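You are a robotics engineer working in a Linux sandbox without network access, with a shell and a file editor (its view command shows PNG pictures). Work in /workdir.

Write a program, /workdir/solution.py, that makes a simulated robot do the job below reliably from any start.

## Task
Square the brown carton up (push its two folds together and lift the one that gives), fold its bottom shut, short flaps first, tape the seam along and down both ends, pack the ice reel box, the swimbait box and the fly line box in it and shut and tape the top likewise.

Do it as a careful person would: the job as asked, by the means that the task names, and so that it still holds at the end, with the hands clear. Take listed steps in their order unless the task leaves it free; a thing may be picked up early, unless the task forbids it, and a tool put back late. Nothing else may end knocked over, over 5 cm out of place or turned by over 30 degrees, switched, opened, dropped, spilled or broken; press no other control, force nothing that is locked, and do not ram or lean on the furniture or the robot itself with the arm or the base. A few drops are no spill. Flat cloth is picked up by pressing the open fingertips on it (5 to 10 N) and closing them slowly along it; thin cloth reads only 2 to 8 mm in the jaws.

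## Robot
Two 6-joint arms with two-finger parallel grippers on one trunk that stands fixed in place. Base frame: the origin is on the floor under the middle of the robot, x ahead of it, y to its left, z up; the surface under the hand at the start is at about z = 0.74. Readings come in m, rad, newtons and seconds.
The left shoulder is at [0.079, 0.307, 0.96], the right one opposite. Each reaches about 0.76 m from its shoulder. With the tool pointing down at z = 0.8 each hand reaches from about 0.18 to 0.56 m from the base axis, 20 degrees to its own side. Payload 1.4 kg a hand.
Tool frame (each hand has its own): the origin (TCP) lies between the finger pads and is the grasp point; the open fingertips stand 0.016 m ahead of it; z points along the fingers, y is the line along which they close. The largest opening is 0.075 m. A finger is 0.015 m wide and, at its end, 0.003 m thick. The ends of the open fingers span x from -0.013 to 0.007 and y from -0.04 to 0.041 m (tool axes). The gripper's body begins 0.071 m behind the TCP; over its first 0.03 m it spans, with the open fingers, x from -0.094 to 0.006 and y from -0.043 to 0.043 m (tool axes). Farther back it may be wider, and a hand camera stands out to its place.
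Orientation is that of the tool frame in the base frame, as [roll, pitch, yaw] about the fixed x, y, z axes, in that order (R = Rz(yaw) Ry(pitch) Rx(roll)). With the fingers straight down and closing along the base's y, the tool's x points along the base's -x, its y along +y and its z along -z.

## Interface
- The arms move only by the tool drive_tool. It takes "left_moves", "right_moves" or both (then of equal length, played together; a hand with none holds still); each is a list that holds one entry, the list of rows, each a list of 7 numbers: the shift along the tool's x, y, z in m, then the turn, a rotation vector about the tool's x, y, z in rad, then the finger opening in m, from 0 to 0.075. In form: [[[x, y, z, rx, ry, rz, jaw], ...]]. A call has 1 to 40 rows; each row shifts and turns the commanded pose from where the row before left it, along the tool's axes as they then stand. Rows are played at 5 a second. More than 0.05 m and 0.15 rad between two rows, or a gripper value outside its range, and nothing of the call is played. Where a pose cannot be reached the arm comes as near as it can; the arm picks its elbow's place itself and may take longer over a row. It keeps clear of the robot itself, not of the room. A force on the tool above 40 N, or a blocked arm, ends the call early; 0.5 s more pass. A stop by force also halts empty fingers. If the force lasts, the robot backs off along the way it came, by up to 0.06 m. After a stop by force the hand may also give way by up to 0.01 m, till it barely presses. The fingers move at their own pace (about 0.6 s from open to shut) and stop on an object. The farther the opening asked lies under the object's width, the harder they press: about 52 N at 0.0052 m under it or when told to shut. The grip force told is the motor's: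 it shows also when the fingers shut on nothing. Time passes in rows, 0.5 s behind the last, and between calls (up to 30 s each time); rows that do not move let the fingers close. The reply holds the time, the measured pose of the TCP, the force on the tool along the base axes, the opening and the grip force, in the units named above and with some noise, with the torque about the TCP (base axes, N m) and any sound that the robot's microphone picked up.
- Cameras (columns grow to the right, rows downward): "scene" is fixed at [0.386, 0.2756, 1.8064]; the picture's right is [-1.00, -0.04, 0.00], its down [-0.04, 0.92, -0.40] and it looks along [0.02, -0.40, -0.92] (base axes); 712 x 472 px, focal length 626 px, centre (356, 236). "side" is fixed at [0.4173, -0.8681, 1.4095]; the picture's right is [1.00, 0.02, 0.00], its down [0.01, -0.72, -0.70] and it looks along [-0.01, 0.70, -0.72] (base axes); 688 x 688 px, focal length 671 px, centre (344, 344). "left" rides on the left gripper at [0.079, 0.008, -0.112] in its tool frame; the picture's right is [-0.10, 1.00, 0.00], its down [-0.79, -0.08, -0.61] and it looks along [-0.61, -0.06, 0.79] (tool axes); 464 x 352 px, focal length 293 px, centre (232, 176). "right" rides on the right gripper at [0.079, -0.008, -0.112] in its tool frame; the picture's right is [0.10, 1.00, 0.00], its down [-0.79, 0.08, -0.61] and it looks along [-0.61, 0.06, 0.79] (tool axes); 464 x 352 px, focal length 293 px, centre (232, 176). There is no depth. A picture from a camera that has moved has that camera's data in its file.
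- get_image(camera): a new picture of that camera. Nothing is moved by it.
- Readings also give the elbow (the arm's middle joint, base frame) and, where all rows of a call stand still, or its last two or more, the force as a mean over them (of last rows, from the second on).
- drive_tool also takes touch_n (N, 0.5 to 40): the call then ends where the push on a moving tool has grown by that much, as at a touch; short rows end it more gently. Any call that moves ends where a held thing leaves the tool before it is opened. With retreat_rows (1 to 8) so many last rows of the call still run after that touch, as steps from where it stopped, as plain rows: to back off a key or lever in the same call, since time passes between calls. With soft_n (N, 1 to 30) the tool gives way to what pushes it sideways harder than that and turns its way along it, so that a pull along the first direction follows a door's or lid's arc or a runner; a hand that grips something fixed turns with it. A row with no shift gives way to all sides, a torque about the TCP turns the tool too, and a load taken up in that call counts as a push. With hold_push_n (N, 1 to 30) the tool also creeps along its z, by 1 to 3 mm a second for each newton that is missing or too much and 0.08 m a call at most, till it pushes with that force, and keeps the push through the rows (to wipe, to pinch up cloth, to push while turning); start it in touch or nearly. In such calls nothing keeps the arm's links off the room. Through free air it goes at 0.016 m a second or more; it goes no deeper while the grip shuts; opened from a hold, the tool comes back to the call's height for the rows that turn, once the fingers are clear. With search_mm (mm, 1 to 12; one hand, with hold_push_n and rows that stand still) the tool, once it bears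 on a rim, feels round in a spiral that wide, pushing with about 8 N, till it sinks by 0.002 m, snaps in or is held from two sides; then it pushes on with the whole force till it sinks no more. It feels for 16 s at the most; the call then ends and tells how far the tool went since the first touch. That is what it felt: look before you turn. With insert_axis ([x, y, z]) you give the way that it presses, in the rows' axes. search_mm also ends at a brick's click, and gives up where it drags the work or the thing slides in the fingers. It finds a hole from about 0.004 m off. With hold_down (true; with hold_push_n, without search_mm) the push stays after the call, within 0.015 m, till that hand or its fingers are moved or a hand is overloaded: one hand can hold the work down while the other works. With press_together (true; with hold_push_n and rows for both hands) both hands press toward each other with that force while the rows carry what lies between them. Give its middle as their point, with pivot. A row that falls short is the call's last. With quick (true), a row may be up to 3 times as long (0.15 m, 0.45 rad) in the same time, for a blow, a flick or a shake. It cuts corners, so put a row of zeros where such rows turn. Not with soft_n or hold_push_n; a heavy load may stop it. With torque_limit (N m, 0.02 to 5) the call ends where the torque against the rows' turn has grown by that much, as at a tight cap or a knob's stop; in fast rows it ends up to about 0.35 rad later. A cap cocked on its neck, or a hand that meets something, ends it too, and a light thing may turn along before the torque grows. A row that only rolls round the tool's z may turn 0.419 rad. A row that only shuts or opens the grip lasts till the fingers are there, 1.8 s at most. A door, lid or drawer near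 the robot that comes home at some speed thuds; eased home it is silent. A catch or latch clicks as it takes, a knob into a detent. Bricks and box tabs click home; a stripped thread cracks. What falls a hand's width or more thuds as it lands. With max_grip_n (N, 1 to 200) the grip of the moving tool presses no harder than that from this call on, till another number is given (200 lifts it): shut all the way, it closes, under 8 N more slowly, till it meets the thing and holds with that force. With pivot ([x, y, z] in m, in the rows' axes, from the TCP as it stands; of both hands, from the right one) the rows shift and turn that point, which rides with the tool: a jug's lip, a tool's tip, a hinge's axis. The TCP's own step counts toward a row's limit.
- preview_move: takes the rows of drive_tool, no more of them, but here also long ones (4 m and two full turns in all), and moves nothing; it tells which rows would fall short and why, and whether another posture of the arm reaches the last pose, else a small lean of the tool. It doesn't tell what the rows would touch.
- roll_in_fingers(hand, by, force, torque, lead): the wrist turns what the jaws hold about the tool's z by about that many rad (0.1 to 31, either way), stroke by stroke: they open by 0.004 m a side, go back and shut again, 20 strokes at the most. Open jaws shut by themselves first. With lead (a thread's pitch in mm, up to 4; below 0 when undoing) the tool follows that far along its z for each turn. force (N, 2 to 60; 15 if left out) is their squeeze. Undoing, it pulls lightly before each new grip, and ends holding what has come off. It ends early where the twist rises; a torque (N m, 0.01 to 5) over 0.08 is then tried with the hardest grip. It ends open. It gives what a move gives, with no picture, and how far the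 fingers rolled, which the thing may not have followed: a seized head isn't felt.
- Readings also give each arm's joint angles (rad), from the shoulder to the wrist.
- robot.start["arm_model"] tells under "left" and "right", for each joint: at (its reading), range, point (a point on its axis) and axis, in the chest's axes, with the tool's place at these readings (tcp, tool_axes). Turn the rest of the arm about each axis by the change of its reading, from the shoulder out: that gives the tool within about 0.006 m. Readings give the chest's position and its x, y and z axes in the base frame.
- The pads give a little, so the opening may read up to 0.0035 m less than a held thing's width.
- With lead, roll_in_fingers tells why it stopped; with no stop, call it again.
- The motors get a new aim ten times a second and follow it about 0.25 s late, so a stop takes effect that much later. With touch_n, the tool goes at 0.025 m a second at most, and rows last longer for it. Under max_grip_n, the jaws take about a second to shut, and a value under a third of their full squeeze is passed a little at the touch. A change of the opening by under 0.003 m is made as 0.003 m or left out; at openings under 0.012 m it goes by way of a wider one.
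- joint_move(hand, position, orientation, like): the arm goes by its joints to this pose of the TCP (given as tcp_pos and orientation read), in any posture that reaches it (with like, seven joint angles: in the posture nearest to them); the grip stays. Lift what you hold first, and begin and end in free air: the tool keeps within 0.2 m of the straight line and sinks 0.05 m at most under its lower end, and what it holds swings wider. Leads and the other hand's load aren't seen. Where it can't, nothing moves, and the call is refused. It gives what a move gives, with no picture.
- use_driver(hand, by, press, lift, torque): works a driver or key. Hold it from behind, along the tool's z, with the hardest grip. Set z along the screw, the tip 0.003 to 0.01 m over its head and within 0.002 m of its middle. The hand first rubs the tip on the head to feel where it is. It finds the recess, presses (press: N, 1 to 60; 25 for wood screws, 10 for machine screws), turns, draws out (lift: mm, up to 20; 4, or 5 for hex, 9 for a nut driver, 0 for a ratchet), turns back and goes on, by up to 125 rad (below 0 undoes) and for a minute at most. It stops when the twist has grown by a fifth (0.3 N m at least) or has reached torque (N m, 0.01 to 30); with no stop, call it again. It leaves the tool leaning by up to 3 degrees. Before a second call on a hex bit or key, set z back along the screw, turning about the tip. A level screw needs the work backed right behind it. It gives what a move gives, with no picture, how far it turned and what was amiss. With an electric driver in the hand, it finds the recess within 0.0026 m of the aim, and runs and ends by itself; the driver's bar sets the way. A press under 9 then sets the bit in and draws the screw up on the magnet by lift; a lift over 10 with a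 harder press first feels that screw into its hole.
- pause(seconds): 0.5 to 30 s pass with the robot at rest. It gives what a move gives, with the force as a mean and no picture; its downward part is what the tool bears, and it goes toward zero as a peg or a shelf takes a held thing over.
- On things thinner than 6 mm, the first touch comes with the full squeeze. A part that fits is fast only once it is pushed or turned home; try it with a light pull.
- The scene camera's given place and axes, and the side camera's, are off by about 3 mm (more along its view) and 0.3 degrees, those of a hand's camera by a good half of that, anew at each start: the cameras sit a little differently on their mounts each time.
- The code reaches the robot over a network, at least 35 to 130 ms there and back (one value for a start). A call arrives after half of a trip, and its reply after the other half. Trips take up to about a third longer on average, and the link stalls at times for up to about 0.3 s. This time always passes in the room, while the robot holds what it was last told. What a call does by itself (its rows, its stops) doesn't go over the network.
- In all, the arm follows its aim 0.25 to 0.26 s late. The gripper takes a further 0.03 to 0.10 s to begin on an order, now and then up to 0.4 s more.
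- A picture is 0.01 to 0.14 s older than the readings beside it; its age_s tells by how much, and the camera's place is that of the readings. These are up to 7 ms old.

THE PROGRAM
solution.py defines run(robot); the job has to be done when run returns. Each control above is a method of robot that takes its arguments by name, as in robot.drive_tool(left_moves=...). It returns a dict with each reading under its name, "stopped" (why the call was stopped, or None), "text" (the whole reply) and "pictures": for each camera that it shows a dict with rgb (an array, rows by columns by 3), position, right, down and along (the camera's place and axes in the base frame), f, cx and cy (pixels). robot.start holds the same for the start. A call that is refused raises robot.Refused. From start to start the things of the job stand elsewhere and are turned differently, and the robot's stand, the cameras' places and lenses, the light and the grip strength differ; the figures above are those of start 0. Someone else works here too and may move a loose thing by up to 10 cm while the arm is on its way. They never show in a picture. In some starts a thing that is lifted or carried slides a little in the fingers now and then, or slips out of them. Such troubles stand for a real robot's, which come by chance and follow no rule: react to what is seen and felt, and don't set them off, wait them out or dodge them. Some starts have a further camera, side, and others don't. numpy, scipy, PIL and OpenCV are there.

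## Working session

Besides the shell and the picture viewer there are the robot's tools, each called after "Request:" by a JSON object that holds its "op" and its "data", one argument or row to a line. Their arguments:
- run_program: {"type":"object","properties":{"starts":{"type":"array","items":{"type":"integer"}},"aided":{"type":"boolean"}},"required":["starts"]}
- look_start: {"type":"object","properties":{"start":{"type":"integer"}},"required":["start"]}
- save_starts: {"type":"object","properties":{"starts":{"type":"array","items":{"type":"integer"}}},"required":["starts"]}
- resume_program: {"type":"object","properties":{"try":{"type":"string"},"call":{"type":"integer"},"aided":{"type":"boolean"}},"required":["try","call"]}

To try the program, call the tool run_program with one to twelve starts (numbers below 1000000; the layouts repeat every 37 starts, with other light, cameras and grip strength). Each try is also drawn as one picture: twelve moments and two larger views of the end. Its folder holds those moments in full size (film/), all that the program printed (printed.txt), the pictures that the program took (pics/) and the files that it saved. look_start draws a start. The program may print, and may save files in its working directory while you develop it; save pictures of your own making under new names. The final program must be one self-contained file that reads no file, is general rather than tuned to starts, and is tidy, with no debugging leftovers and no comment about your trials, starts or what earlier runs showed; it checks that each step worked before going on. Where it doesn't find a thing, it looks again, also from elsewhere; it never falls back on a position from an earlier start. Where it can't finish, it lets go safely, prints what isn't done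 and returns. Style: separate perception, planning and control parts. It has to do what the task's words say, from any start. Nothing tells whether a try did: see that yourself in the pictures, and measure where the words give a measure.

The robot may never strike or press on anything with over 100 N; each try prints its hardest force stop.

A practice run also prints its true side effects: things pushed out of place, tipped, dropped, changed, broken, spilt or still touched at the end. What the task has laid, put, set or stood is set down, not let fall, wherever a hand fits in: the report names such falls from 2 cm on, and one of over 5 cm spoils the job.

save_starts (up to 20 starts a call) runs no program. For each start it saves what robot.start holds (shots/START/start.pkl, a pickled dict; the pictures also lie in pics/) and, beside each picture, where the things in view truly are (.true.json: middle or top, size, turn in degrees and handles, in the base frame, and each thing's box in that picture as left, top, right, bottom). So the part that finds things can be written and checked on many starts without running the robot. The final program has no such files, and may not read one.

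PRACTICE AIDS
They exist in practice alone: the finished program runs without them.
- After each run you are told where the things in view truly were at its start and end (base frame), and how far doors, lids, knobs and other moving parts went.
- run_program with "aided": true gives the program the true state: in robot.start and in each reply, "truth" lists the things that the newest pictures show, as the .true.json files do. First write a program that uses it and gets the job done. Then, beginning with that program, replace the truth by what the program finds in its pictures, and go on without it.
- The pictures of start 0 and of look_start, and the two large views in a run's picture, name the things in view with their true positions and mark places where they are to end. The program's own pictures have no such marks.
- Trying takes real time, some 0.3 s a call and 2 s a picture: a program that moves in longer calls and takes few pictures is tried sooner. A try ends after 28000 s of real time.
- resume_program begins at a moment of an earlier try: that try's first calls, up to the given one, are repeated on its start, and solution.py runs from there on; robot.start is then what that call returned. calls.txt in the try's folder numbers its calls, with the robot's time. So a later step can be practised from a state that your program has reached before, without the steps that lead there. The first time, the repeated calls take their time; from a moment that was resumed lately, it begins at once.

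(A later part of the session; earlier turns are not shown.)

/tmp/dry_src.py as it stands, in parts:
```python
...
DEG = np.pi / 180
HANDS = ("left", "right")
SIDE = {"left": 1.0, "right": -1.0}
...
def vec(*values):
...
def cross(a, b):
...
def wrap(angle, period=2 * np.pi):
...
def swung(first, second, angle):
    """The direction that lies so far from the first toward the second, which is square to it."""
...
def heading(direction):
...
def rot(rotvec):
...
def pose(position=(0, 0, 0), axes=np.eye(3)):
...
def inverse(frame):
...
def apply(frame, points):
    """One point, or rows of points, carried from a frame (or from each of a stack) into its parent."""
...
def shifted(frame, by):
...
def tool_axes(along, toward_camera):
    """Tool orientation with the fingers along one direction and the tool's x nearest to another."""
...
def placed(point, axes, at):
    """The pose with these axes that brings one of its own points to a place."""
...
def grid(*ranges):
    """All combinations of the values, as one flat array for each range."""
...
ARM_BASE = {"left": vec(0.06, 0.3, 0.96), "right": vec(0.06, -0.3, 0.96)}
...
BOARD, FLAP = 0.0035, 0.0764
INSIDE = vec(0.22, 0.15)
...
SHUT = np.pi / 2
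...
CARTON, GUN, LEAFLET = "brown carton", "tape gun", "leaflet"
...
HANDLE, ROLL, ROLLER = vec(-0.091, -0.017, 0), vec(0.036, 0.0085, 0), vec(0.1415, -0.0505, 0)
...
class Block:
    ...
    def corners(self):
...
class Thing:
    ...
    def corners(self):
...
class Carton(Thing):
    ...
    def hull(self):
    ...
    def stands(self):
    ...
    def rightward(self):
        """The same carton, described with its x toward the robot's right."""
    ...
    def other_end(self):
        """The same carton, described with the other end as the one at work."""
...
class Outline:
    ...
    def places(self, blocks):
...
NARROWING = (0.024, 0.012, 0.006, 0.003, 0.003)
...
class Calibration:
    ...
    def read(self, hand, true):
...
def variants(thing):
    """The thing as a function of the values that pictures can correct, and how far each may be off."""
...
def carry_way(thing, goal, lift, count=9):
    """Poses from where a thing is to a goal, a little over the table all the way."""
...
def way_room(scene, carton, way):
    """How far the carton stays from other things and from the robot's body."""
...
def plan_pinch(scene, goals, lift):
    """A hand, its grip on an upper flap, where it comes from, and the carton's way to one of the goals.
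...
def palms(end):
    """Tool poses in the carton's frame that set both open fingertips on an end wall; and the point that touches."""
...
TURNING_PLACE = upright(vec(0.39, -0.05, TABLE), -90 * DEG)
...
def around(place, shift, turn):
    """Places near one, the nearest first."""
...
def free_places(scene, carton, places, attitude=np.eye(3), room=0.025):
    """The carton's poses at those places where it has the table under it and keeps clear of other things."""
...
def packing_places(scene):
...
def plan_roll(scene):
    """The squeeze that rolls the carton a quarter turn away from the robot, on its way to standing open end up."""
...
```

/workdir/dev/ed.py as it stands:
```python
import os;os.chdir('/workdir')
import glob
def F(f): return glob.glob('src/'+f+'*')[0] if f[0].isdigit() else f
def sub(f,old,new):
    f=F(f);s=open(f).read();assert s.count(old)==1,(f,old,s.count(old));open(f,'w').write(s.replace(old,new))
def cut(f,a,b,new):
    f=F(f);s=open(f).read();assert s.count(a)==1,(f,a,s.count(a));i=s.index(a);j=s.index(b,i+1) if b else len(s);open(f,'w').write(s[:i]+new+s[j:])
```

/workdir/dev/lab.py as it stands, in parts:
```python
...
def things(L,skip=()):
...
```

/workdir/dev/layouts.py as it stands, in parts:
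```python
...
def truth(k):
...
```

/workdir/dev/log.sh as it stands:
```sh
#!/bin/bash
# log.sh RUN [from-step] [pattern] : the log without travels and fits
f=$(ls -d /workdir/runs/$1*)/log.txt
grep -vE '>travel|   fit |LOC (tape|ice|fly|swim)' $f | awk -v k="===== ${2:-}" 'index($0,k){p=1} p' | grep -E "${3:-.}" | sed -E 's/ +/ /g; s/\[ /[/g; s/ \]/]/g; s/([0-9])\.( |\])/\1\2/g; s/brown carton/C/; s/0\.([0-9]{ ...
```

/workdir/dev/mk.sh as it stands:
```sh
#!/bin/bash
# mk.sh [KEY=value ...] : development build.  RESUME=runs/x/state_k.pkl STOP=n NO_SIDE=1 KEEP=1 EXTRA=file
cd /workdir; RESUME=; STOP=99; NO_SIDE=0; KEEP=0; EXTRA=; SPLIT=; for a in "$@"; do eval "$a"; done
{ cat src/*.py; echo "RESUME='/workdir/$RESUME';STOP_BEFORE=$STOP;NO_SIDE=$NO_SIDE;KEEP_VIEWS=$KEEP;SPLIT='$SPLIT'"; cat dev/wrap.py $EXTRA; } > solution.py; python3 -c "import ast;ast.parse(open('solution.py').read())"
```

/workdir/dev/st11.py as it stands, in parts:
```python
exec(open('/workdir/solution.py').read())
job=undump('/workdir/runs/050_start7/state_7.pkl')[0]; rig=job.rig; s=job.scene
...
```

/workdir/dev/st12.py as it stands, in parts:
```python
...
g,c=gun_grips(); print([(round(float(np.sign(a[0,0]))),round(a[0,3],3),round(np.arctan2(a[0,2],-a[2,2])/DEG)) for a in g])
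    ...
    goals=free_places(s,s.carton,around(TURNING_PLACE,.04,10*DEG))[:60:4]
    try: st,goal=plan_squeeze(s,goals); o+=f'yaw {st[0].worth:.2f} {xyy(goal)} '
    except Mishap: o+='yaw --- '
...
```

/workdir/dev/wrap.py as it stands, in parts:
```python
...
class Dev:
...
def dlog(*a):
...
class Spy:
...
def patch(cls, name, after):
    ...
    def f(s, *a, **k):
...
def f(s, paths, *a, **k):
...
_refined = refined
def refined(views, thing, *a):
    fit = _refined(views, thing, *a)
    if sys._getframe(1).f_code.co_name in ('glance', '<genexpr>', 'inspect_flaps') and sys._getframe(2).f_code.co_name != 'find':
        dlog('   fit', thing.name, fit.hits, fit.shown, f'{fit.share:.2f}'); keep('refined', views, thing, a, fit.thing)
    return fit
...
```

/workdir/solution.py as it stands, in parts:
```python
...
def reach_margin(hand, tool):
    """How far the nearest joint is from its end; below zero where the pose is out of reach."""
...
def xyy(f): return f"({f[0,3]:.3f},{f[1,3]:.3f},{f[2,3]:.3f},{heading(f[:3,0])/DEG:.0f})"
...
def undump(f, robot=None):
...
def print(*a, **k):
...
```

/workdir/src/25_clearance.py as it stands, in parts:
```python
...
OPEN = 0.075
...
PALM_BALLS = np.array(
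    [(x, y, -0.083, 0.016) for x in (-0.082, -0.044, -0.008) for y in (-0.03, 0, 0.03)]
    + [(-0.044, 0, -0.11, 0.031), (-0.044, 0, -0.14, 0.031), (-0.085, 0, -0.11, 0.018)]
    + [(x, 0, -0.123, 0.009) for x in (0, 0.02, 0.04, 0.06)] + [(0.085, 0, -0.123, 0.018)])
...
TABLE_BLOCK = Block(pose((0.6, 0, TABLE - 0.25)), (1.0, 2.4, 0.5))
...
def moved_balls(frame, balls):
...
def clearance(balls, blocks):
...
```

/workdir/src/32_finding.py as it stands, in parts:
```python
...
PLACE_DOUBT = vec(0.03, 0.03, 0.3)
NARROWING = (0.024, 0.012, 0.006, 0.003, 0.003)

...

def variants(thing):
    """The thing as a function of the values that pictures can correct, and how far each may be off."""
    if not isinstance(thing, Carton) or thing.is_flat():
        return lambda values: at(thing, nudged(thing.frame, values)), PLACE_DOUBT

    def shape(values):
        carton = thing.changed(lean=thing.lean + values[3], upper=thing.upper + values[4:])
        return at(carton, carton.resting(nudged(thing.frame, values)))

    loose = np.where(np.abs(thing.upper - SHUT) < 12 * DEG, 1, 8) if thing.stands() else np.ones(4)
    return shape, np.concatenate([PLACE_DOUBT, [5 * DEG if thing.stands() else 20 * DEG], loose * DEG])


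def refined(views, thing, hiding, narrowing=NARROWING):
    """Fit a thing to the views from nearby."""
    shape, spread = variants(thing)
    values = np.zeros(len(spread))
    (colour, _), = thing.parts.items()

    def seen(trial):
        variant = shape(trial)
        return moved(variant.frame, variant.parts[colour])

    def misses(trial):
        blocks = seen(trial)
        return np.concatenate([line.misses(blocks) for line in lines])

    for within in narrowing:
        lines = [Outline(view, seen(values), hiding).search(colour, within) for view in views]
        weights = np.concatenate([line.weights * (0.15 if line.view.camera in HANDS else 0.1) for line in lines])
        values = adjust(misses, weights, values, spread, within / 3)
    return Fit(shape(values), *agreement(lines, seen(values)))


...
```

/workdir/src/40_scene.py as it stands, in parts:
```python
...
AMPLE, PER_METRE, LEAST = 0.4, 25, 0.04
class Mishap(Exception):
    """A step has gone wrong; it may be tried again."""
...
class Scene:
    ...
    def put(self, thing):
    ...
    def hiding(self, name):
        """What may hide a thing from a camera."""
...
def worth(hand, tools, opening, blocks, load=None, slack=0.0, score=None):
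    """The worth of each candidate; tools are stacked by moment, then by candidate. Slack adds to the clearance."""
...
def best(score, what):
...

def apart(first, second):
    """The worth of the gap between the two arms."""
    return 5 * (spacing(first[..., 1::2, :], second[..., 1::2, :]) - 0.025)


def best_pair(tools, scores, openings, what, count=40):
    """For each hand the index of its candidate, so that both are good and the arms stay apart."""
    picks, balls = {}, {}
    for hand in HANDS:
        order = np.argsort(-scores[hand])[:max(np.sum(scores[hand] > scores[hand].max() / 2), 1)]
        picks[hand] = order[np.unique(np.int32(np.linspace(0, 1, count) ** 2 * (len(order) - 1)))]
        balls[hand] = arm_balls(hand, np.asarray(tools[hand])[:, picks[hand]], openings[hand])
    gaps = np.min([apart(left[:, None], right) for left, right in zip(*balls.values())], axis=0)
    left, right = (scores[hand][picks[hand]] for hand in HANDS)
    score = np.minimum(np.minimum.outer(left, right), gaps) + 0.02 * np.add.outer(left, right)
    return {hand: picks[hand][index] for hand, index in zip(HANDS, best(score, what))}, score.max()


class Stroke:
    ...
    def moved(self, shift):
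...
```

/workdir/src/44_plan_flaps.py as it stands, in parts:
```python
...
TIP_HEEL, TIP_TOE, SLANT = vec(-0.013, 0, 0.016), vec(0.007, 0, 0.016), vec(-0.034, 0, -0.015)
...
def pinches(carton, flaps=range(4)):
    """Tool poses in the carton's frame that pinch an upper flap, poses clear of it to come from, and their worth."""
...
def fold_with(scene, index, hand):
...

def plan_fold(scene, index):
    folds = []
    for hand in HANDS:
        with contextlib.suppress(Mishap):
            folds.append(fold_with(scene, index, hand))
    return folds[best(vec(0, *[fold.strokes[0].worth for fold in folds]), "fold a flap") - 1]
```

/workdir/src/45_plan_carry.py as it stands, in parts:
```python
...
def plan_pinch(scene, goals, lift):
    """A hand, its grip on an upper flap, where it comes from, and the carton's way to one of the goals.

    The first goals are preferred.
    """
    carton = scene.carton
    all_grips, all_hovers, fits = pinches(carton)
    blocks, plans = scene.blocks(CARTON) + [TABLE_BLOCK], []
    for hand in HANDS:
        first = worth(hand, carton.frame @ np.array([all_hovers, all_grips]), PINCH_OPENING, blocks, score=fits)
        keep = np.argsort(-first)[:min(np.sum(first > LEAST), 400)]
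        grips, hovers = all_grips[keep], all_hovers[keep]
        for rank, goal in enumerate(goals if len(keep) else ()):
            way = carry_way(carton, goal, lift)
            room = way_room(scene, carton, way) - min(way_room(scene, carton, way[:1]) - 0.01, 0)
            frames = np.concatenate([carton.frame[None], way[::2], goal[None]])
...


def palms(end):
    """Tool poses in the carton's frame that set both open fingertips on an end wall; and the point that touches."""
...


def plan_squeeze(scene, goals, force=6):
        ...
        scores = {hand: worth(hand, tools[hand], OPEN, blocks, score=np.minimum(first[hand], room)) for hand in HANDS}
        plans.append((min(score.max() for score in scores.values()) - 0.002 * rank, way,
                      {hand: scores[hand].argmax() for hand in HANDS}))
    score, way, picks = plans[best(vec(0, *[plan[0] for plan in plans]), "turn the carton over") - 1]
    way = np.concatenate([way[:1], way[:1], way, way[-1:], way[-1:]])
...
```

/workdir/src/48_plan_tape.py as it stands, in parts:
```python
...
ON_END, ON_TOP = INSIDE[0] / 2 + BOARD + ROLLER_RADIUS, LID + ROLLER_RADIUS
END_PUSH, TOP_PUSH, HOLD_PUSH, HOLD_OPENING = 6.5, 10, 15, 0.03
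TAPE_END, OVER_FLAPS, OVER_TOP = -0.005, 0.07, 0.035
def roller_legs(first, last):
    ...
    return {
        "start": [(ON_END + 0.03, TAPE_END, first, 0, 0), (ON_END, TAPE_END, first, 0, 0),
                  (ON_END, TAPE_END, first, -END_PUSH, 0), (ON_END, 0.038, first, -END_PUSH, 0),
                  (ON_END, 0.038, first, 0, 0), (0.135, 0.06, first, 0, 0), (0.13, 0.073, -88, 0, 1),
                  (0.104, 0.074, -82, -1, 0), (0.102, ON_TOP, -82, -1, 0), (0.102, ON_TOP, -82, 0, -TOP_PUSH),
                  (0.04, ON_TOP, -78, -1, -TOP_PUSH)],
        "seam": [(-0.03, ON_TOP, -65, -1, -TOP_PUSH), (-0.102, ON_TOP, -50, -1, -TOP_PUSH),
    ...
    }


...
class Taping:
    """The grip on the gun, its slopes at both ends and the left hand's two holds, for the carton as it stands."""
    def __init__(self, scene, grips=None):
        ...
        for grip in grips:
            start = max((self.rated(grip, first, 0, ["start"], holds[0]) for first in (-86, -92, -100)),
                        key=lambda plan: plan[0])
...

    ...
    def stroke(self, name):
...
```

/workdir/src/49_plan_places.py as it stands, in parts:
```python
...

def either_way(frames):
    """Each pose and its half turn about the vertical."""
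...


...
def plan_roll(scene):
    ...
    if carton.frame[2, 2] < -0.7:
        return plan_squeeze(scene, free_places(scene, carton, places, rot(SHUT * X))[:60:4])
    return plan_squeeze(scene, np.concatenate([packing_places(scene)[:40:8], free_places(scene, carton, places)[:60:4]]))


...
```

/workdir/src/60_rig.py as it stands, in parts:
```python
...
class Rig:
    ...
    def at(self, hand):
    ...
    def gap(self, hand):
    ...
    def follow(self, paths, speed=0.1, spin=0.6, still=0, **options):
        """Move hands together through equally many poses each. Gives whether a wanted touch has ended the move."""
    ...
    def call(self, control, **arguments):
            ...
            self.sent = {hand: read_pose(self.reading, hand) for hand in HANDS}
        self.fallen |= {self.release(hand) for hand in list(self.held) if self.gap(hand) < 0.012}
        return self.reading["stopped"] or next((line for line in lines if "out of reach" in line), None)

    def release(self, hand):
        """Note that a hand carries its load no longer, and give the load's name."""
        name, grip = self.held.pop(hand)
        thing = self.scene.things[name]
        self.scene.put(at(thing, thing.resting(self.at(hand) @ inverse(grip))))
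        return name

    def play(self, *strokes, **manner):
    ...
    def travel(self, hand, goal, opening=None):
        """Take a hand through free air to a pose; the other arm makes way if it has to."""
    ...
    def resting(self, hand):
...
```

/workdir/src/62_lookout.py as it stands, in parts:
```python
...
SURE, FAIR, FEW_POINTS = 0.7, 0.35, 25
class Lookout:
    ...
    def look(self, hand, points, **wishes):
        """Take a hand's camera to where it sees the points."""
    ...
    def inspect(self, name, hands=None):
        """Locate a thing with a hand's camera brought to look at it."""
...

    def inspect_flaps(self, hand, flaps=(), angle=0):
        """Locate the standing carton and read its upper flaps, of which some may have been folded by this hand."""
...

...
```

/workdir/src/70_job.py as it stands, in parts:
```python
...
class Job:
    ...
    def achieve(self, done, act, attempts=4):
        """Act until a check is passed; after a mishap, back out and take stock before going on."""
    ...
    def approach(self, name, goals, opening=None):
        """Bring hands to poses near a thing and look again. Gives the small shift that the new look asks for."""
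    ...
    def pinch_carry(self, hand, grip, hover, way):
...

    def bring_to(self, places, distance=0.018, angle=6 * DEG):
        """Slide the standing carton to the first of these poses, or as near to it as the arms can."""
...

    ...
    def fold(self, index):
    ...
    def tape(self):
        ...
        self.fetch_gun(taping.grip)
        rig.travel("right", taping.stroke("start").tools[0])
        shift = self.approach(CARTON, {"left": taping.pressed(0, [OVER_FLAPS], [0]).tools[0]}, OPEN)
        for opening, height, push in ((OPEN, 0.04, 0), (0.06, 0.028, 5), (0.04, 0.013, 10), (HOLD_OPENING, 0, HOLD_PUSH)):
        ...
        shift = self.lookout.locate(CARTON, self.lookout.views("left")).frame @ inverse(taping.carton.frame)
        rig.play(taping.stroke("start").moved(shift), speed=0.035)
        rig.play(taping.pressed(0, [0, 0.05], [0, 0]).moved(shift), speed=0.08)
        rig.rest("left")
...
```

```bash
cd /workdir && python3 - <<'E'
exec(open('dev/ed.py').read())
# in-hand fit
sub('32','''def variants(thing):
    """The thing as a function of the values that pictures can correct, and how far each may be off."""
''','''def variants(thing, holder=None):
    """The thing as a function of the values that pictures can correct, and how far each may be off."""
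    if holder is not None:
        seat = inverse(holder) @ thing.frame
        return lambda values: at(thing, holder @ pose(values[:3], rot(values[3:])) @ seat), GRIP_DOUBT
''')
sub('32','''def refined(views, thing, hiding, narrowing=NARROWING):
    """Fit a thing to the views from nearby."""
    shape, spread = variants(thing)''','''def refined(views, thing, hiding, narrowing=NARROWING, holder=None):
    """Fit a thing to the views from nearby: on the table, or in the fingers of a tool at the holder's pose."""
    shape, spread = variants(thing, holder)''')
sub('32','NARROWING = (','GRIP_DOUBT = vec(0.008, 0.001, 0.008, 0.5 * DEG, 8 * DEG, 0.5 * DEG)\nNARROWING = (')
sub('62','''    def inspect_flaps(''','''    def inspect_load(self, hand, *others):
        """Find out how a thing sits in a hand's fingers, with the help of the other hand's camera if that is named."""
        rig, (name, _) = self.rig, self.rig.held[hand]
        thing, tool = self.scene.things[name], rig.at(hand)
        (blocks,) = thing.parts.values()
        views = [self.look(other, apply(thing.frame, blocks[0].corners()), distance=0.28,
                           facing=tool[:3, 1] * np.sign(tool[:3, 1] @ (ARM_BASE[other] - tool[:3, 3]))) for other in others]
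        fit = refined(views + self.views(hand), thing, self.scene.hiding(name), NARROWING, tool)
        if fit.share < FAIR:
            raise Mishap(f"the {name} has shifted in the fingers")
        self.scene.put(fit.thing)
        rig.held[hand] = name, inverse(fit.thing.frame) @ tool
        return rig.held[hand][1]

    def inspect_flaps(''')
sub('60','''        self.fallen |= {self.release(hand) for hand in list(self.held) if self.gap(hand) < 0.012}
''','''        self.fallen |= {self.release(hand) for hand in list(self.held) if self.gap(hand) < 0.012}
        for hand, (name, grip) in self.held.items():
            self.scene.put(at(self.scene.things[name], self.at(hand) @ inverse(grip)))
''')
sub('60','''        name, grip = self.held.pop(hand)
        thing = self.scene.things[name]
        self.scene.put(at(thing, thing.resting(self.at(hand) @ inverse(grip))))
        return name
''','''        return self.held.pop(hand)[0]
''')
# squeeze by either pair of walls
cut('45','def palms(','    plans.append((min(score.max()','''def palms(side):
    """Tool poses in the carton's frame that set both open fingertips on a wall; and the point that touches."""
    round_about, slant, camera = grid(np.arange(0, 360, 10) * DEG, np.arange(15, 66, 10) * DEG, vec(-1, 1))
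    leaning = swung(cross(Z, side), Z, round_about)
    points = np.where(camera[:, None] > 0, TIP_TOE, TIP_HEEL)
    axes = tool_axes(-swung(side, leaning, slant), -camera[:, None] * leaning)
    return placed(points, axes, side * (np.append(INSIDE, 0) / 2 + BOARD)), points


def plan_squeeze(scene, goals, lift, axis=X, force=6):
    """Strokes in which both hands take the carton between them by two walls and carry it to one of the goals."""
    carton, plans = scene.carton, []
    blocks = scene.blocks(CARTON) + [TABLE_BLOCK]
    ends = {hand: axis * SIDE[hand] * np.sign(carton.frame[1, :3] @ axis) for hand in HANDS}
    grips, points, first = {}, {}, {}
    for hand, end in ends.items():
        tools, touching = palms(end)
        score = worth(hand, [carton.frame @ shifted(tools, 0.025 * end)], OPEN, blocks + [carton.hull()])
        body = moved_balls(tools, PALM_BALLS)
        keep = (score > LEAST) & (clearance(body, [at(carton, pose()).hull()]) > 0.008)
        grips[hand], points[hand], first[hand] = tools[keep], touching[keep], score[keep]
    for rank, goal in enumerate(goals if all(map(len, grips.values())) else ()):
        way = np.concatenate([carton.frame[None], carry_way(carton, goal, lift), goal[None]])
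        room = PER_METRE * way_room(scene, carton, way[2:])
        tools = {hand: np.concatenate([way[1::2, None] @ shifted(grips[hand], -0.008 * end),
                                       [goal @ shifted(grips[hand], 0.025 * end)]]) for hand, end in ends.items()}
        scores = {hand: worth(hand, tools[hand], OPEN, blocks, score=np.minimum(first[hand], room)) for hand in HANDS}
    ''')
sub('45','''"turn the carton over") - 1]''','''"take the carton between them") - 1]''')
sub('49','''rot(SHUT * X))[:60:4])''','''rot(SHUT * X))[:60:4], 0.02)''')
sub('49','''    return plan_squeeze(scene, np.concatenate([packing_places(scene)[:40:8], free_places(scene, carton, places)[:60:4]]))''',
'''    goals = np.concatenate([packing_places(scene)[:40:8], free_places(scene, carton, places)[:60:4]])
    return plan_squeeze(scene, goals, 0.02)''')
sub('44','''    for hand in HANDS:
        with contextlib.suppress(Mishap):
            folds.append(fold_with(scene, index, hand))
    return folds[best(vec(0, *[fold.strokes[0].worth for fold in folds]), "fold a flap") - 1]
''','''    return best_plan(functools.partial(fold_with, scene, index), HANDS, lambda fold: fold.strokes[0].worth)
''')
sub('44','''def plan_fold(scene, index):
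    folds = []
''','''def plan_fold(scene, index):
''')
sub('40','''def apart(''','''def best_plan(planner, choices, worth_of):
    """The best plan that a planner makes for any of these choices."""
    plans, failure = [], None
    for choice in choices:
        try:
            plans.append(planner(choice))
        except Mishap as mishap:
            failure = mishap
    if not plans:
        raise failure
    return max(plans, key=worth_of)


def apart(''')
cut('70','    def bring_to(','    # Flaps','''    def squeeze_carry(self, strokes, goal):
        shift = self.approach(CARTON, {stroke.hand: stroke.tools[0] for stroke in strokes}, OPEN)
        self.rig.play(*[stroke.moved(shift) for stroke in strokes], speed=0.06, spin=0.4)
        self.scene.put(at(self.scene.carton, shift @ goal))
        self.lookout.inspect(CARTON)

    def bring_to(self, places, distance=0.018, angle=6 * DEG):
        """Slide the standing carton to one of the first of these poses: by a free flap, or else by two walls."""
        scene, goals = self.scene, self.scene.carton.resting(places[:12])

        def is_there():
            scene.put(scene.carton.rightward())
            distances, angles = gap(scene.carton.frame, goals)
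            return np.any((distances < distance) & (angles < angle))

        def slide():
            try:
                plan = plan_pinch(scene, goals, 0.002)[1:]
            except Mishap:
                return self.squeeze_carry(*best_plan(functools.partial(plan_squeeze, scene, goals, 0.002), (X, Y),
                                                     lambda plan: plan[0][0].worth))
            self.pinch_carry(*plan)

        with contextlib.suppress(Stuck):
            self.achieve(is_there, slide, attempts=3)

    def turn_over(self):
        self.scene.put(self.scene.carton.other_end())
        self.taped = False
        self.achieve(lambda: self.scene.carton.stands(), self.roll, attempts=6)

    def roll(self):
        scene = self.scene
        scene.put(scene.carton.rightward())
        try:
            plan = plan_roll(scene)
        except Mishap:
            self.bring_to(free_places(scene, scene.carton, around(TURNING_PLACE, 0.04, 10 * DEG), untwisted(scene.carton)))
            plan = plan_roll(scene)
        self.squeeze_carry(*plan)

''')
sub('49','''def either_way(''','''def untwisted(carton):
    """The carton's axes with its heading taken out."""
    return rot(-heading(carton.frame[:3, 0]) * Z) @ carton.frame[:3, :3]


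def either_way(''')
sub('45','''    all_grips, all_hovers, fits = pinches(carton)
''','''    all_grips, all_hovers, fits = pinches(carton)
''')
sub('48','''        "start": [(ON_END + 0.03, TAPE_END, first, 0, 0), (ON_END, TAPE_END, first, 0, 0),
                  (ON_END, TAPE_END, first, -END_PUSH, 0), (ON_END, 0.038, first, -END_PUSH, 0),
                  (ON_END, 0.038, first, 0, 0), (0.135, 0.06, first, 0, 0), (0.13, 0.073, -88, 0, 1),
                  (0.104, 0.074, -82, -1, 0), (0.102, ON_TOP, -82, -1, 0), (0.102, ON_TOP, -82, 0, -TOP_PUSH),
                  (0.04, ON_TOP, -78, -1, -TOP_PUSH)],''','''        "start": [(ON_END + 0.03, TAPE_END, first, 0, 0), (ON_END, TAPE_END, first, 0, 0),
                  (ON_END, TAPE_END, first, -END_PUSH, 0), (ON_END, 0.038, first, -END_PUSH, 0)],
        "corner": [(ON_END, 0.038, first, 0, 0), (0.135, 0.06, first, 0, 0), (0.13, 0.073, -88, 0, 1),
                   (0.104, 0.074, -82, -1, 0), (0.102, ON_TOP, -82, -1, 0), (0.102, ON_TOP, -82, 0, -TOP_PUSH),
                   (0.04, ON_TOP, -78, -1, -TOP_PUSH)],''')
sub('48','["start"], holds[0])','["start", "corner"], holds[0])')
sub('70','''        rig.travel("right", taping.stroke("start").tools[0])
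''','''        rig.travel("right", shifted(taping.stroke("start").tools[0], 0.04 * Z))
        taping = Taping(self.scene, [self.lookout.inspect_load("right", "left")])
        rig.follow({"right": taping.stroke("start").tools[:1]}, 0.06)
''')
sub('70','''        rig.play(taping.stroke("start").moved(shift), speed=0.035)
''','''        rig.heard.clear()
        rig.play(taping.stroke("start").moved(shift), speed=0.035, still=2)
        if "rip" not in "".join(rig.heard):
            raise Mishap("the tape has not taken hold")
        rig.play(taping.stroke("corner").moved(shift), speed=0.035)
''')
sub('dev/wrap.py','''def refined(views, thing, *a):
    fit = _refined(views, thing, *a)
    if sys._getframe(1).f_code.co_name in ('glance', '<genexpr>', 'inspect_flaps')''','''def after_load(s, g, hand, *a):
    n = s.rig.held[hand][0]; t = Dev.truth.get(n); f = s.scene.things[n].frame; o = ''
    if t:
        o = f"err{(1000*(f[:3,3]-t['centre']) @ f[:3,:3]).round(1)}"
        if n == GUN: o += f" handle{(1000*(apply(f,HANDLE)-t['handles'][0]) @ f[:3,:3]).round(1)}"
    dlog('LOAD', n, g[:3, 3].round(4), g[:3, 2].round(3), o, '' if n in Dev.fresh else '(stale)')
patch(Lookout, 'inspect_load', after_load)
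def refined(views, thing, *a):
    fit = _refined(views, thing, *a)
    if sys._getframe(1).f_code.co_name in ('glance', '<genexpr>', 'inspect_flaps', 'inspect_load')''')
E
sed -i 's/plan_squeeze(s,goals);/best_plan(functools.partial(plan_squeeze,s,goals,.002),(X,Y),lambda p:p[0][0].worth);/' dev/st12.py; python3 dev/st12.py | tail -5; dev/mk.sh STOP=12
```

```text
0.425 -0.19 -45: yaw 0.24 (0.390,-0.040,-85) | roll 0.23 (0.390,-0.050,-90) z[-1. -0.  0.] | roll 0.22 (0.390,-0.050,-90) z[0. 0. 1.]  0.7s
0.435 -0.212 -30: yaw 0.19 (0.390,-0.050,-80) | roll --- 0.2s
0.41 -0.2 -40: yaw 0.19 (0.390,-0.050,-80) | roll 0.17 (0.380,-0.040,-90) z[-1. -0.  0.] | roll 0.20 (0.390,-0.070,-90) z[0. 0. 1.]  0.7s
0.44 -0.2 -50: yaw 0.25 (0.390,-0.050,-90) | roll 0.23 (0.390,-0.050,-90) z[-1. -0.  0.] | roll 0.22 (0.390,-0.050,-90) z[0. 0. 1.]  0.7s
0.39 -0.05 -90: yaw 0.35 (0.390,-0.050,-90) | roll 0.24 (0.390,-0.050,-90) z[-1. -0.  0.] | roll 0.22 (0.390,-0.050,-90) z[0. 0. 1.]  1.1s
```

Request:
{"op": "resume_program", "data": {
  "try": "053_start7",
  "call": 287,
  "aided": true
}}

```text
start 7: the program ran to its end; ended at 716 s after 124 calls; force stops 0; side effects: none; picture: runs/054_start7/film.png
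truly, at the start (base frame, m): ice reel box middle [0.281, 0.12, 0.76], turned 81.0 degrees; brown carton inside top [0.281, -0.25, 0.818], turned -47.0 degrees; swimbait box middle [0.391, 0.06, 0.755], turned -91.0 degrees; fly line box middle [0.483, 0.015, 0.757], turned 31.0 degrees; brown carton back wall middle [0.416, -0.329, 0.751], turned to 178.0 degrees (shut 90.0, open 0.0); brown carton back bottom flap middle [0.351, -0.39, 0.751], turned to 0.0 degrees (shut 90.0, open 0.0); brown carton right wall middle [0.44, -0.355, 0.744], turned to 2.0 degrees (shut 90.0, open 0.0); brown carton right bottom flap middle [0.378, -0.413, 0.744], turned to -0.0 degrees (shut 90.0, open 0.0); brown carton back top flap middle [0.481, -0.268, 0.751], turned to 0.0 degrees (shut 90.0, open 0.0); brown carton front bottom flap middle [0.249, -0.28, 0.742], turned to 0.0 degrees (shut 90.0, open 0.0); brown carton left wall middle [0.29, -0.194, 0.748], turned to 2.0 degrees (shut 90.0, open 0.0); brown carton right top flap middle [0.502, -0.296, 0.744], turned to -0.0 degrees (shut 90.0, open 0.0); brown carton left bottom flap middle [0.228, -0.252, 0.748], turned to 0.0 degrees (shut 90.0, open 0.0); brown carton front top flap middle [0.378, -0.159, 0.742], turned to 0.0 degrees (shut 90.0, open 0.0); brown carton left top flap middle [0.352, -0.136, 0.748], turned to 0.0 degrees (shut 90.0, open 0.0); red tape gun middle [0.364, -0.596, 0.769], turned 10.0 degrees
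truly, at the end (base frame, m): brown carton middle [0.459, -0.134, 0.866], turned 149.0 degrees; ice reel box middle [0.322, 0.246, 0.76], turned -158.0 degrees; brown carton inside top [0.42, -0.2, 0.911], turned 149.0 degrees; swimbait box middle [0.447, 0.243, 0.755], turned -92.0 degrees; fly line box middle [0.546, 0.218, 0.757], turned 91.0 degrees; brown carton back wall middle [0.376, -0.263, 0.866], turned to 92.6 degrees (shut 90.0, open 0.0); brown carton back bottom flap middle [0.395, -0.23, 0.917], turned to 90.3 degrees (shut 90.0, open 0.0); brown carton right bottom flap middle [0.353, -0.162, 0.913], turned to 90.1 degrees (shut 90.0, open 0.0); brown carton back top flap middle [0.376, -0.263, 0.778], turned to 0.6 degrees (shut 90.0, open 0.0); brown carton right wall middle [0.321, -0.142, 0.866], turned to 87.4 degrees (shut 90.0, open 0.0); red tape gun middle [0.46, -0.574, 0.769], turned 34.0 degrees
truly, parts that move: brown carton back wall turns from 90 (shut) to 0 (open) degrees: 178 at the start, 91.7 to 178 on the way, 92.6 at the end; brown carton back bottom flap turns from 90 (shut) to 0 (open) degrees: 0 at the start, -0.2 to 90.3 on the way, 90.3 at the end; brown carton right wall turns from 90 (shut) to 0 (open) degrees: 2 at the start, 2 to 88.3 on the way, 87.4 at the end; brown carton right bottom flap turns from 90 (shut) to 0 (open) degrees: -0 at the start, -0 to 92.7 on the way, 90.1 at the end; brown carton back top flap turns from 90 (shut) to 0 (open) degrees: 0 at the start, -0.1 to 3.9 on the way, 0.6 at the end; brown carton front bottom flap turns from 90 (shut) to 0 (open) degrees: 0 at the start, -1.4 to 90.3 on the way, 90.3 at the end; brown carton left wall turns from 90 (shut) to 0 (open) degrees: 2 at the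 start, 2 to 88.3 on the way, 87.4 at the end; brown carton right top flap turns from 90 (shut) to 0 (open) degrees: -0 at the start, -0 to -0 on the way, 0 at the end
state 053_start7/state_7.pkl 0.001
trying again: the arms find no way to take the carton between them
trying again: the arms find no way to take the carton between them
trying again: the arms find no way to take the carton between them
trying again: the arms find no way to take the carton between them
trying again: the arms find no way to take the carton between them
trying again: the arms find no way to take the carton between them
trying again: the arms find no way to take the carton between them
trying again: the arms find no way to take the carton between them
trying again: the arms find no way to take the carton between them
trying again: the arms find no way to take the carton between them
trying again: the arms find no way to take the carton between them
trying again: the arms find no way to take the carton between them
trying again: the arms find no way to take the carton between them
trying again: the arms find no way to take the carton between them
trying again: the arms find no way to take the carton between them
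trying again: the arms find no way to take the carton between them
trying again: the arms find no way to take the carton between them
trying again: the arms find no way to take the carton between them
trying again: the arms find no way to take the carton between them
trying again: the arms find no way to take the carton between them
trying again: the arms find no way to take the carton between them
trying again: the arms find no way to take the carton between them
trying again: the arms find no way to take the carton between them
trying again: the arms find no way to take the carton between them
FAILED 8 turning the carton over ^^^^^^^^
  File "solution.py", line 2242, in achieve
    raise Stuck("too many attempts have failed")
<run_path>.Stuck: too many attempts have failed
```

```bash
cd /workdir && dev/log.sh 054 "7 " | grep -v " find " | head -120
```

```text
[288 530s] ===== 7 taping the bottom real=1
[293 537s] LOC C (.411,-.204,.867,-37) [sc, si, ri] err[0.8 1.9 1] +0.7d lean-3.6 up[92 92 52 45] w87 b 90 90 51 46 t 0 0 2 1 @.460,-.148,.866 y142 t90
[294 539s] clasp:2365 | r[.351 -.129 .954] e[-2 -1 0] 0.3d F[-1 -1 1] g30 w87 b 90 90 51 46 t 0 0 2 1 @.460,-.148,.866 y142 t90
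[295 541s] fingers right 2.6mm 55.9N
[296 544s] pinch_carry:2378 | r[.369 -0.11 .955] e[-2 0 -1] 0.6d F[-1 -2 1] g3 f3:fbf-4 w87 b 90 90 54 46 t 0 0 2 1 @.477,-.133,.867 y141 t90
[297 544s] pinch_carry:2379 | r[0.37 -.109 .955] e[-1 1 1] 0.4d F[0 -1 1] g3 f3:fbf-4 w88 b 90 90 54 46 t 0 0 1 1 @.477,-.133,.867 y141 t90
[298 546s] fingers right 29.6mm 0.0N
[299 547s] pinch_carry:2382 | r[.304 -.102 0.98] e[-2 2 -1] 0.3d F[1 0 -2] g30 w88 b 90 90 51 46 t 0 0 1 1 @.478,-.133,.866 y141 t90
[305 554s] LOC C (.427,-.187,.867,-39) [ri, sc, si] err[1.2 2.1 1] -0.1d lean-3.5 up[92 92 52 45] w88 b 90 90 51 46 t 0 0 1 1 @.478,-.133,.866 y141 t90
[310 562s] take_gun:2463 | r[.326 -.617 .763] e[-1 1 2] 0.3d F[-1 0 1] g54 w88? b 90 90? 51? 46 t 0 0? 1? 1 @.478,-.133,.866 y141 t90
[311 564s] fingers right 21.8mm 56.4N
[312 566s] take_gun:2469 | r[.327 -.618 .791] e[-8 1 -6] 2.6d F[0 0 -5] g22 held[-5 1 2] w88? b 90 90? 51? 46 t 0 0? 1? 1 @.478,-.133,.866 y141 t90
[319 581s] LOAD tape gun [-.046 -.017 -.007] [.193 0 -.981] err[5.4 2.5 -4.5] handle[8.9 2.8 -5.1] 
[320 583s] tape:2513 | r[.565 -.291 1.056] e[-5 2 -9] 4.2d F[-1 0 -3] g22 held[-5 2 -6] w88? b 90 90 51 46 t 0 0 1? 1 @.478,-.133,.866 y141 t90
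[324 586s] LOC C (.427,-.188,.867,-39) [sc, si, le] err[0.5 2.1 1] +0.7d lean-3.6 up[92 92 46 50] w88? b 90 90 51 46 t 0 0 1? 1 @.478,-.133,.866 y141 t90
[325 589s] tape:2517 | l[.358 -.135 0.97] e[-1 -2 -1] 0.9d F[0 0 0] g75 w88? b 90 90 51 46 t 0 0 1? 1 @.478,-.133,.866 y141 t90
[326 591s] tape:2517 | l[.357 -.134 .955] e[6 -11 20] 5.5d F[1 0 5] g60 f1:bbf-2 w88? b 90 90 64 59 t 0 0 1? 1 @.476,-.134,.866 y141 t90
[327 593s] tape:2517 | l[.354 -0.13 0.93] e[11 -19 34] 9.0d F[0 1 9] g40 f1:bbf+0 f1:fbf0 w88? b 90 90 88 88 t 0 0 1? 1 @.476,-.133,.866 y141 t90
[328 595s] tape:2517 | l[.357 -.135 .923] e[22 -39 61] 16.5d F[0 0 16] g30 f1:bbf-5 f1:rbf-1 f1:fbf-5 w88? b 90 90 90 90 t 0 0 1? 1 @.476,-.133,.866 y141 t90
[331 595s] LOC C (.424,-.186,.867,-39) [sc, si, le] err[-2.4 6 1] +0.2d lean-1.1 up[90 90 90 90] w87 b 90 90 90 90 t 0 0 1? 1 @.476,-.133,.866 y141 t90
[332 601s] ! [heard: rip, rip]
[332 601s] tape:2521 | r[.536 -.267 1.089] e[20 -18 -3] 10.8d F[6 -3 -4] g22 H14:fbf+0 H18:lw-4 H14:lbf-2 held[-4 -1 -6] w87 b 90 90 90 90 t 0 0 1? 1 @.463,-.121,.867 y142 t90
[333 610s] ! [heard: rip, rip]
[333 610s] tape:2524 | r[.451 -0.2 1.115] e[9 0 18] 6.0d F[1 -1 6] g22 H19:bbf-6 H18:fbf-6 H18:lbf-2 held[-6 1 -6] w87 b 90 90 90 90 t 0 0 1? 1 @.463,-.121,.866 y142 t90
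[334 612s] tape:2525 | l[.357 -.133 0.98] e[1 -2 -1] 0.4d F[0 0 -1] g30 w87 b 90 90 90 90 t 0 0 1? 1 @.463,-.121,.866 y142 t90
[337 626s] ! [heard: rip, rip, rip, rip]
[338 629s] tape:2527 | r[.206 -.002 1.03] e[-3 1 -7] 2.0d F[0 0 -4] g22 H21:bbf-3 H21:rw+0 H21:rbf-1 H20:fbf+3 held[-6 4 -4] w87 b 90 90 90 90 t -0? 0 1? 1 @.463,-.121,.866 y142 t90
[341 637s] tape:2529 | l[.499 -.169 0.92] e[18 -23 55] 14.6d F[1 -1 16] g30 f4:fbf-4 f1:lbf-4 w87 b 90 90 90 90 t 0 0 1? 1 @.463,-.121,.866 y142 t90
[342 640s] ! [heard: rip]
[342 640s] tape:2530 | r[.219 -.016 .982] e[-9 13 -4] 7.3d F[-4 3 -2] g22 H21:rw-14 held[-8 4 -5] w87 b 90 90 90 90 t 0 0 1? 1 @.457,-.132,.866 y149 t90
[343 647s] ! [heard: snap]
[343 647s] tape:2531 | r[.251 -.038 1.055] e[-4 -1 -14] 2.9d F[0 0 -5] g22 held[-4 5 -4] w87 b 90 90 90 90 t 0 0 1? 1 @.459,-.134,.866 y149 t90
[344 649s] tape:2532 | l[0.5 -.172 .966] e[-1 0 0] 1.0d F[2 -2 -1] g30 w87 b 90 90 90 90 t 0 0 1? 1 @.459,-.134,.866 y149 t90
[348 665s] lay_gun:2474 | r[0.44 -.611 .765] e[-9 -3 -4] 2.8d F[0 1 -4] g22 H52:table+2 held[-5 0 -3] w87? b 90 90? 90? 90 t 0 0? 1? 1 @.459,-.134,.866 y149 t90
[349 666s] MOVED tape gun [.463, -.573, .774] 35.0 -> [.461, -.574, .769] 35.0 0
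[349 666s] lay_gun:2476 | r[.437 -.612 .761] e[-5 -1 -1] 1.3d F[0 -2 -1] g22 f4:gun0-2 w87? b 90 90? 90? 90 t 0 0? 1? 1 @.459,-.134,.866 y149 t90
[350 668s] fingers right 54.8mm 0.1N
[351 669s] lay_gun:2479 | r[.437 -.612 0.82] e[-5 -1 -3] 0.5d F[0 -1 0] g55 w87? b 90 90? 90? 90 t 0 0? 1? 1 @.459,-.134,.866 y149 t90
[360 680s] LOC C (.419,-.196,.867,-30) [ri, le, sc, si] err[2.9 1.6 1] +0.7d lean-4.4 up[90 90 90 90] w87 b 90 90 90 90 t 0 0 1 1? @.459,-.134,.866 y149 t90
[361 682s] pause (0.5,) w87 b 90 90 90 90 t 0 0 1 1? @.459,-.134,.866 y149 t90
[361 682s] ===== 8 turning the carton over real=265
[365 691s] LOC C (.418,-.195,.867,-30) [sc, si] err[1.5 2.4 1] +0.2d lean3.5 up[0 0 0 0] w87 b 90? 90 90? 90 t -0? 0? 1? 1 @.459,-.134,.866 y149 t90
[367 691s] LOC C (.418,-.195,.867,-30) [sc, si] err[1.1 2.6 1] +0.6d lean3.4 up[-1 0 0 0] w87 b 90? 90 90? 90 t -0? 0? 1? 1 @.459,-.134,.866 y149 t90
[369 691s] LOC C (.418,-.195,.867,-30) [sc, si] err[1 2.7 1] +0.6d lean3.4 up[-1 0 0 0] w87 b 90? 90 90? 90 t -0? 0? 1? 1 @.459,-.134,.866 y149 t90
[371 691s] LOC C (.418,-.195,.867,-30) [sc, si] err[1 2.8 1] +0.6d lean3.4 up[-1 0 0 0] w87 b 90? 90 90? 90 t -0? 0? 1? 1 @.459,-.134,.866 y149 t90
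[373 691s] LOC C (.418,-.195,.867,-30) [sc, si] err[1 2.8 1] +0.6d lean3.4 up[-1 0 0 0] w87 b 90? 90 90? 90 t -0? 0? 1? 1 @.459,-.134,.866 y149 t90
[375 691s] LOC C (.418,-.195,.867,-30) [sc, si] err[1 2.9 1] +0.5d lean3.4 up[-1 0 0 0] w87 b 90? 90 90? 90 t -0? 0? 1? 1 @.459,-.134,.866 y149 t90
[377 691s] LOC C (.418,-.195,.867,-30) [sc, si] err[1 2.9 1] +0.6d lean3.4 up[-1 0 0 0] w87 b 90? 90 90? 90 t -0? 0? 1? 1 @.459,-.134,.866 y149 t90
[379 691s] LOC C (.418,-.195,.867,-30) [sc, si] err[1 2.9 1] +0.5d lean3.3 up[-1 0 0 0] w87 b 90? 90 90? 90 t -0? 0? 1? 1 @.459,-.134,.866 y149 t90
[381 691s] LOC C (.418,-.195,.867,-30) [sc, si] err[1 2.9 1] +0.6d lean3.4 up[-1 0 0 0] w87 b 90? 90 90? 90 t -0? 0? 1? 1 @.459,-.134,.866 y149 t90
[383 691s] LOC C (.418,-.195,.867,-30) [sc, si] err[1 2.9 1] +0.5d lean3.4 up[-1 0 0 0] w87 b 90? 90 90? 90 t -0? 0? 1? 1 @.459,-.134,.866 y149 t90
[385 691s] LOC C (.418,-.195,.867,-30) [sc, si] err[1 2.9 1] +0.5d lean3.4 up[-1 0 0 0] w87 b 90? 90 90? 90 t -0? 0? 1? 1 @.459,-.134,.866 y149 t90
[387 691s] LOC C (.418,-.195,.867,-30) [sc, si] err[1 2.9 1] +0.5d lean3.4 up[-1 0 0 0] w87 b 90? 90 90? 90 t -0? 0? 1? 1 @.459,-.134,.866 y149 t90
[389 691s] LOC C (.418,-.195,.867,-30) [sc, si] err[1 2.9 1] +0.6d lean3.4 up[-1 0 0 0] w87 b 90? 90 90? 90 t -0? 0? 1? 1 @.459,-.134,.866 y149 t90
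[391 691s] LOC C (.418,-.195,.867,-30) [sc, si] err[1 2.9 1] +0.6d lean3.4 up[-1 0 0 0] w87 b 90? 90 90? 90 t -0? 0? 1? 1 @.459,-.134,.866 y149 t90
[393 691s] LOC C (.418,-.195,.867,-30) [sc, si] err[1 2.9 1] +0.6d lean3.3 up[-1 0 0 0] w87 b 90? 90 90? 90 t -0? 0? 1? 1 @.459,-.134,.866 y149 t90
[395 691s] LOC C (.418,-.195,.867,-30) [sc, si] err[1 2.9 1] +0.6d lean3.4 up[-1 0 0 0] w87 b 90? 90 90? 90 t -0? 0? 1? 1 @.459,-.134,.866 y149 t90
[397 691s] LOC C (.418,-.195,.867,-30) [sc, si] err[1 2.9 1] +0.5d lean3.4 up[-1 0 0 0] w87 b 90? 90 90? 90 t -0? 0? 1? 1 @.459,-.134,.866 y149 t90
[399 691s] LOC C (.418,-.195,.867,-30) [sc, si] err[1 2.9 1] +0.6d lean3.4 up[-1 0 0 0] w87 b 90? 90 90? 90 t -0? 0? 1? 1 @.459,-.134,.866 y149 t90
[401 691s] LOC C (.418,-.195,.867,-30) [sc, si] err[1 2.9 1] +0.6d lean3.4 up[-1 0 0 0] w87 b 90? 90 90? 90 t -0? 0? 1? 1 @.459,-.134,.866 y149 t90
[403 691s] LOC C (.418,-.195,.867,-30) [sc, si] err[1 2.9 1] +0.6d lean3.4 up[-1 0 0 0] w87 b 90? 90 90? 90 t -0? 0? 1? 1 @.459,-.134,.866 y149 t90
[405 691s] LOC C (.418,-.195,.867,-30) [sc, si] err[1 2.9 1] +0.6d lean3.4 up[-1 0 0 0] w87 b 90? 90 90? 90 t -0? 0? 1? 1 @.459,-.134,.866 y149 t90
[407 691s] LOC C (.418,-.195,.867,-30) [sc, si] err[1 2.9 1] +0.6d lean3.4 up[-1 0 0 0] w87 b 90? 90 90? 90 t -0? 0? 1? 1 @.459,-.134,.866 y149 t90
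[409 691s] LOC C (.418,-.195,.867,-30) [sc, si] err[1 2.9 1] +0.6d lean3.4 up[-1 0 0 0] w87 b 90? 90 90? 90 t -0? 0? 1? 1 @.459,-.134,.866 y149 t90
[411 691s] LOC C (.418,-.195,.867,-30) [sc, si] err[1 2.9 1] +0.6d lean3.4 up[-1 0 0 0] w87 b 90? 90 90? 90 t -0? 0? 1? 1 @.459,-.134,.866 y149 t90
Traceback (most recent call last):
 File "solution.py", line 2720, in run
 try: step()
 ~~~~^^
 File "solution.py", line 2414, in turn_over
 self.achieve(lambda: self.scene.carton.stands(), self.roll, attempts=6)
 ~~~~~~~~~~~~^^^^^^^^^^^^^^^^^^^^^^^^^^^^^^^^^^^^^^^^^^^^^^^^^^^^^^^^^^^
 File "solution.py", line 2242, in achieve
 raise Stuck("too many attempts have failed")
<run_path>.Stuck: too many attempts have failed
PRINT FAILED 8 turning the carton over ^^^^^^^^
 File "solution.py", line 2242, in achieve
 raise Stuck("too many attempts have failed")
<run_path>.Stuck: too many attempts have failed
```

```bash
cd /workdir && cat > dev/st13.py <<'E'
exec(open('/workdir/solution.py').read())
job=undump('/workdir/runs/054_start7/state_8.pkl')[0]; s=job.scene
for n,t in s.things.items(): print(n,xyy(t.frame))
s.put(s.carton.other_end().rightward()); print(xyy(s.carton.frame))
places=free_places(s,s.carton,around(TURNING_PLACE,.04,10*DEG),untwisted(s.carton)); print(len(places),xyy(places[0]))
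blocks=s.blocks(CARTON)+[TABLE_BLOCK];c=s.carton
for axis in (X,Y):
  for hand in HANDS:
    end=axis*SIDE[hand]*np.sign(c.frame[1,:3]@axis);tools,_=palms(end)
    T=c.frame@shifted(tools,.025*end)
    sc=worth(hand,[T],OPEN,blocks+[c.hull()]); print(axis,hand,sc.max().round(2),(sc>LEAST).sum(), reach_margin(hand,T).max().round(2), worth(hand,[T],OPEN,[c.hull()]).max().round(2))
print(way_room(s,c,carry_way(c,places[0],.002)))
E
python3 dev/st13.py; python3 dev/mont.py v/a.png 2 620 $(ls runs/054_start7/pics/*_right.png | tail -1) $(ls runs/054_start7/pics/*_left.png | tail -1) $(ls runs/054_start7/pics/*_scene.png | tail -1) $(ls runs/054_start7/pics/*_side.png | tail -1)
```

```text
brown carton (0.419,-0.196,0.867,-30)
leaflet (0.611,-0.215,0.740,10)
tape gun (0.464,-0.572,0.769,35)
ice reel box (0.315,0.250,0.760,-158)
fly line box (0.541,0.223,0.757,91)
swimbait box (0.444,0.251,0.755,-92)
(0.419,-0.196,0.867,-30)
405 (0.390,-0.050,0.867,-90)
[1. 0. 0.] left 0.18 26 1.25 0.18
[1. 0. 0.] right -0.32 0 -0.32 -0.32
[0. 1. 0.] left 0.35 93 0.71 0.35
[0. 1. 0.] right 0.36 114 0.85 0.36
0.03269185216571196
```

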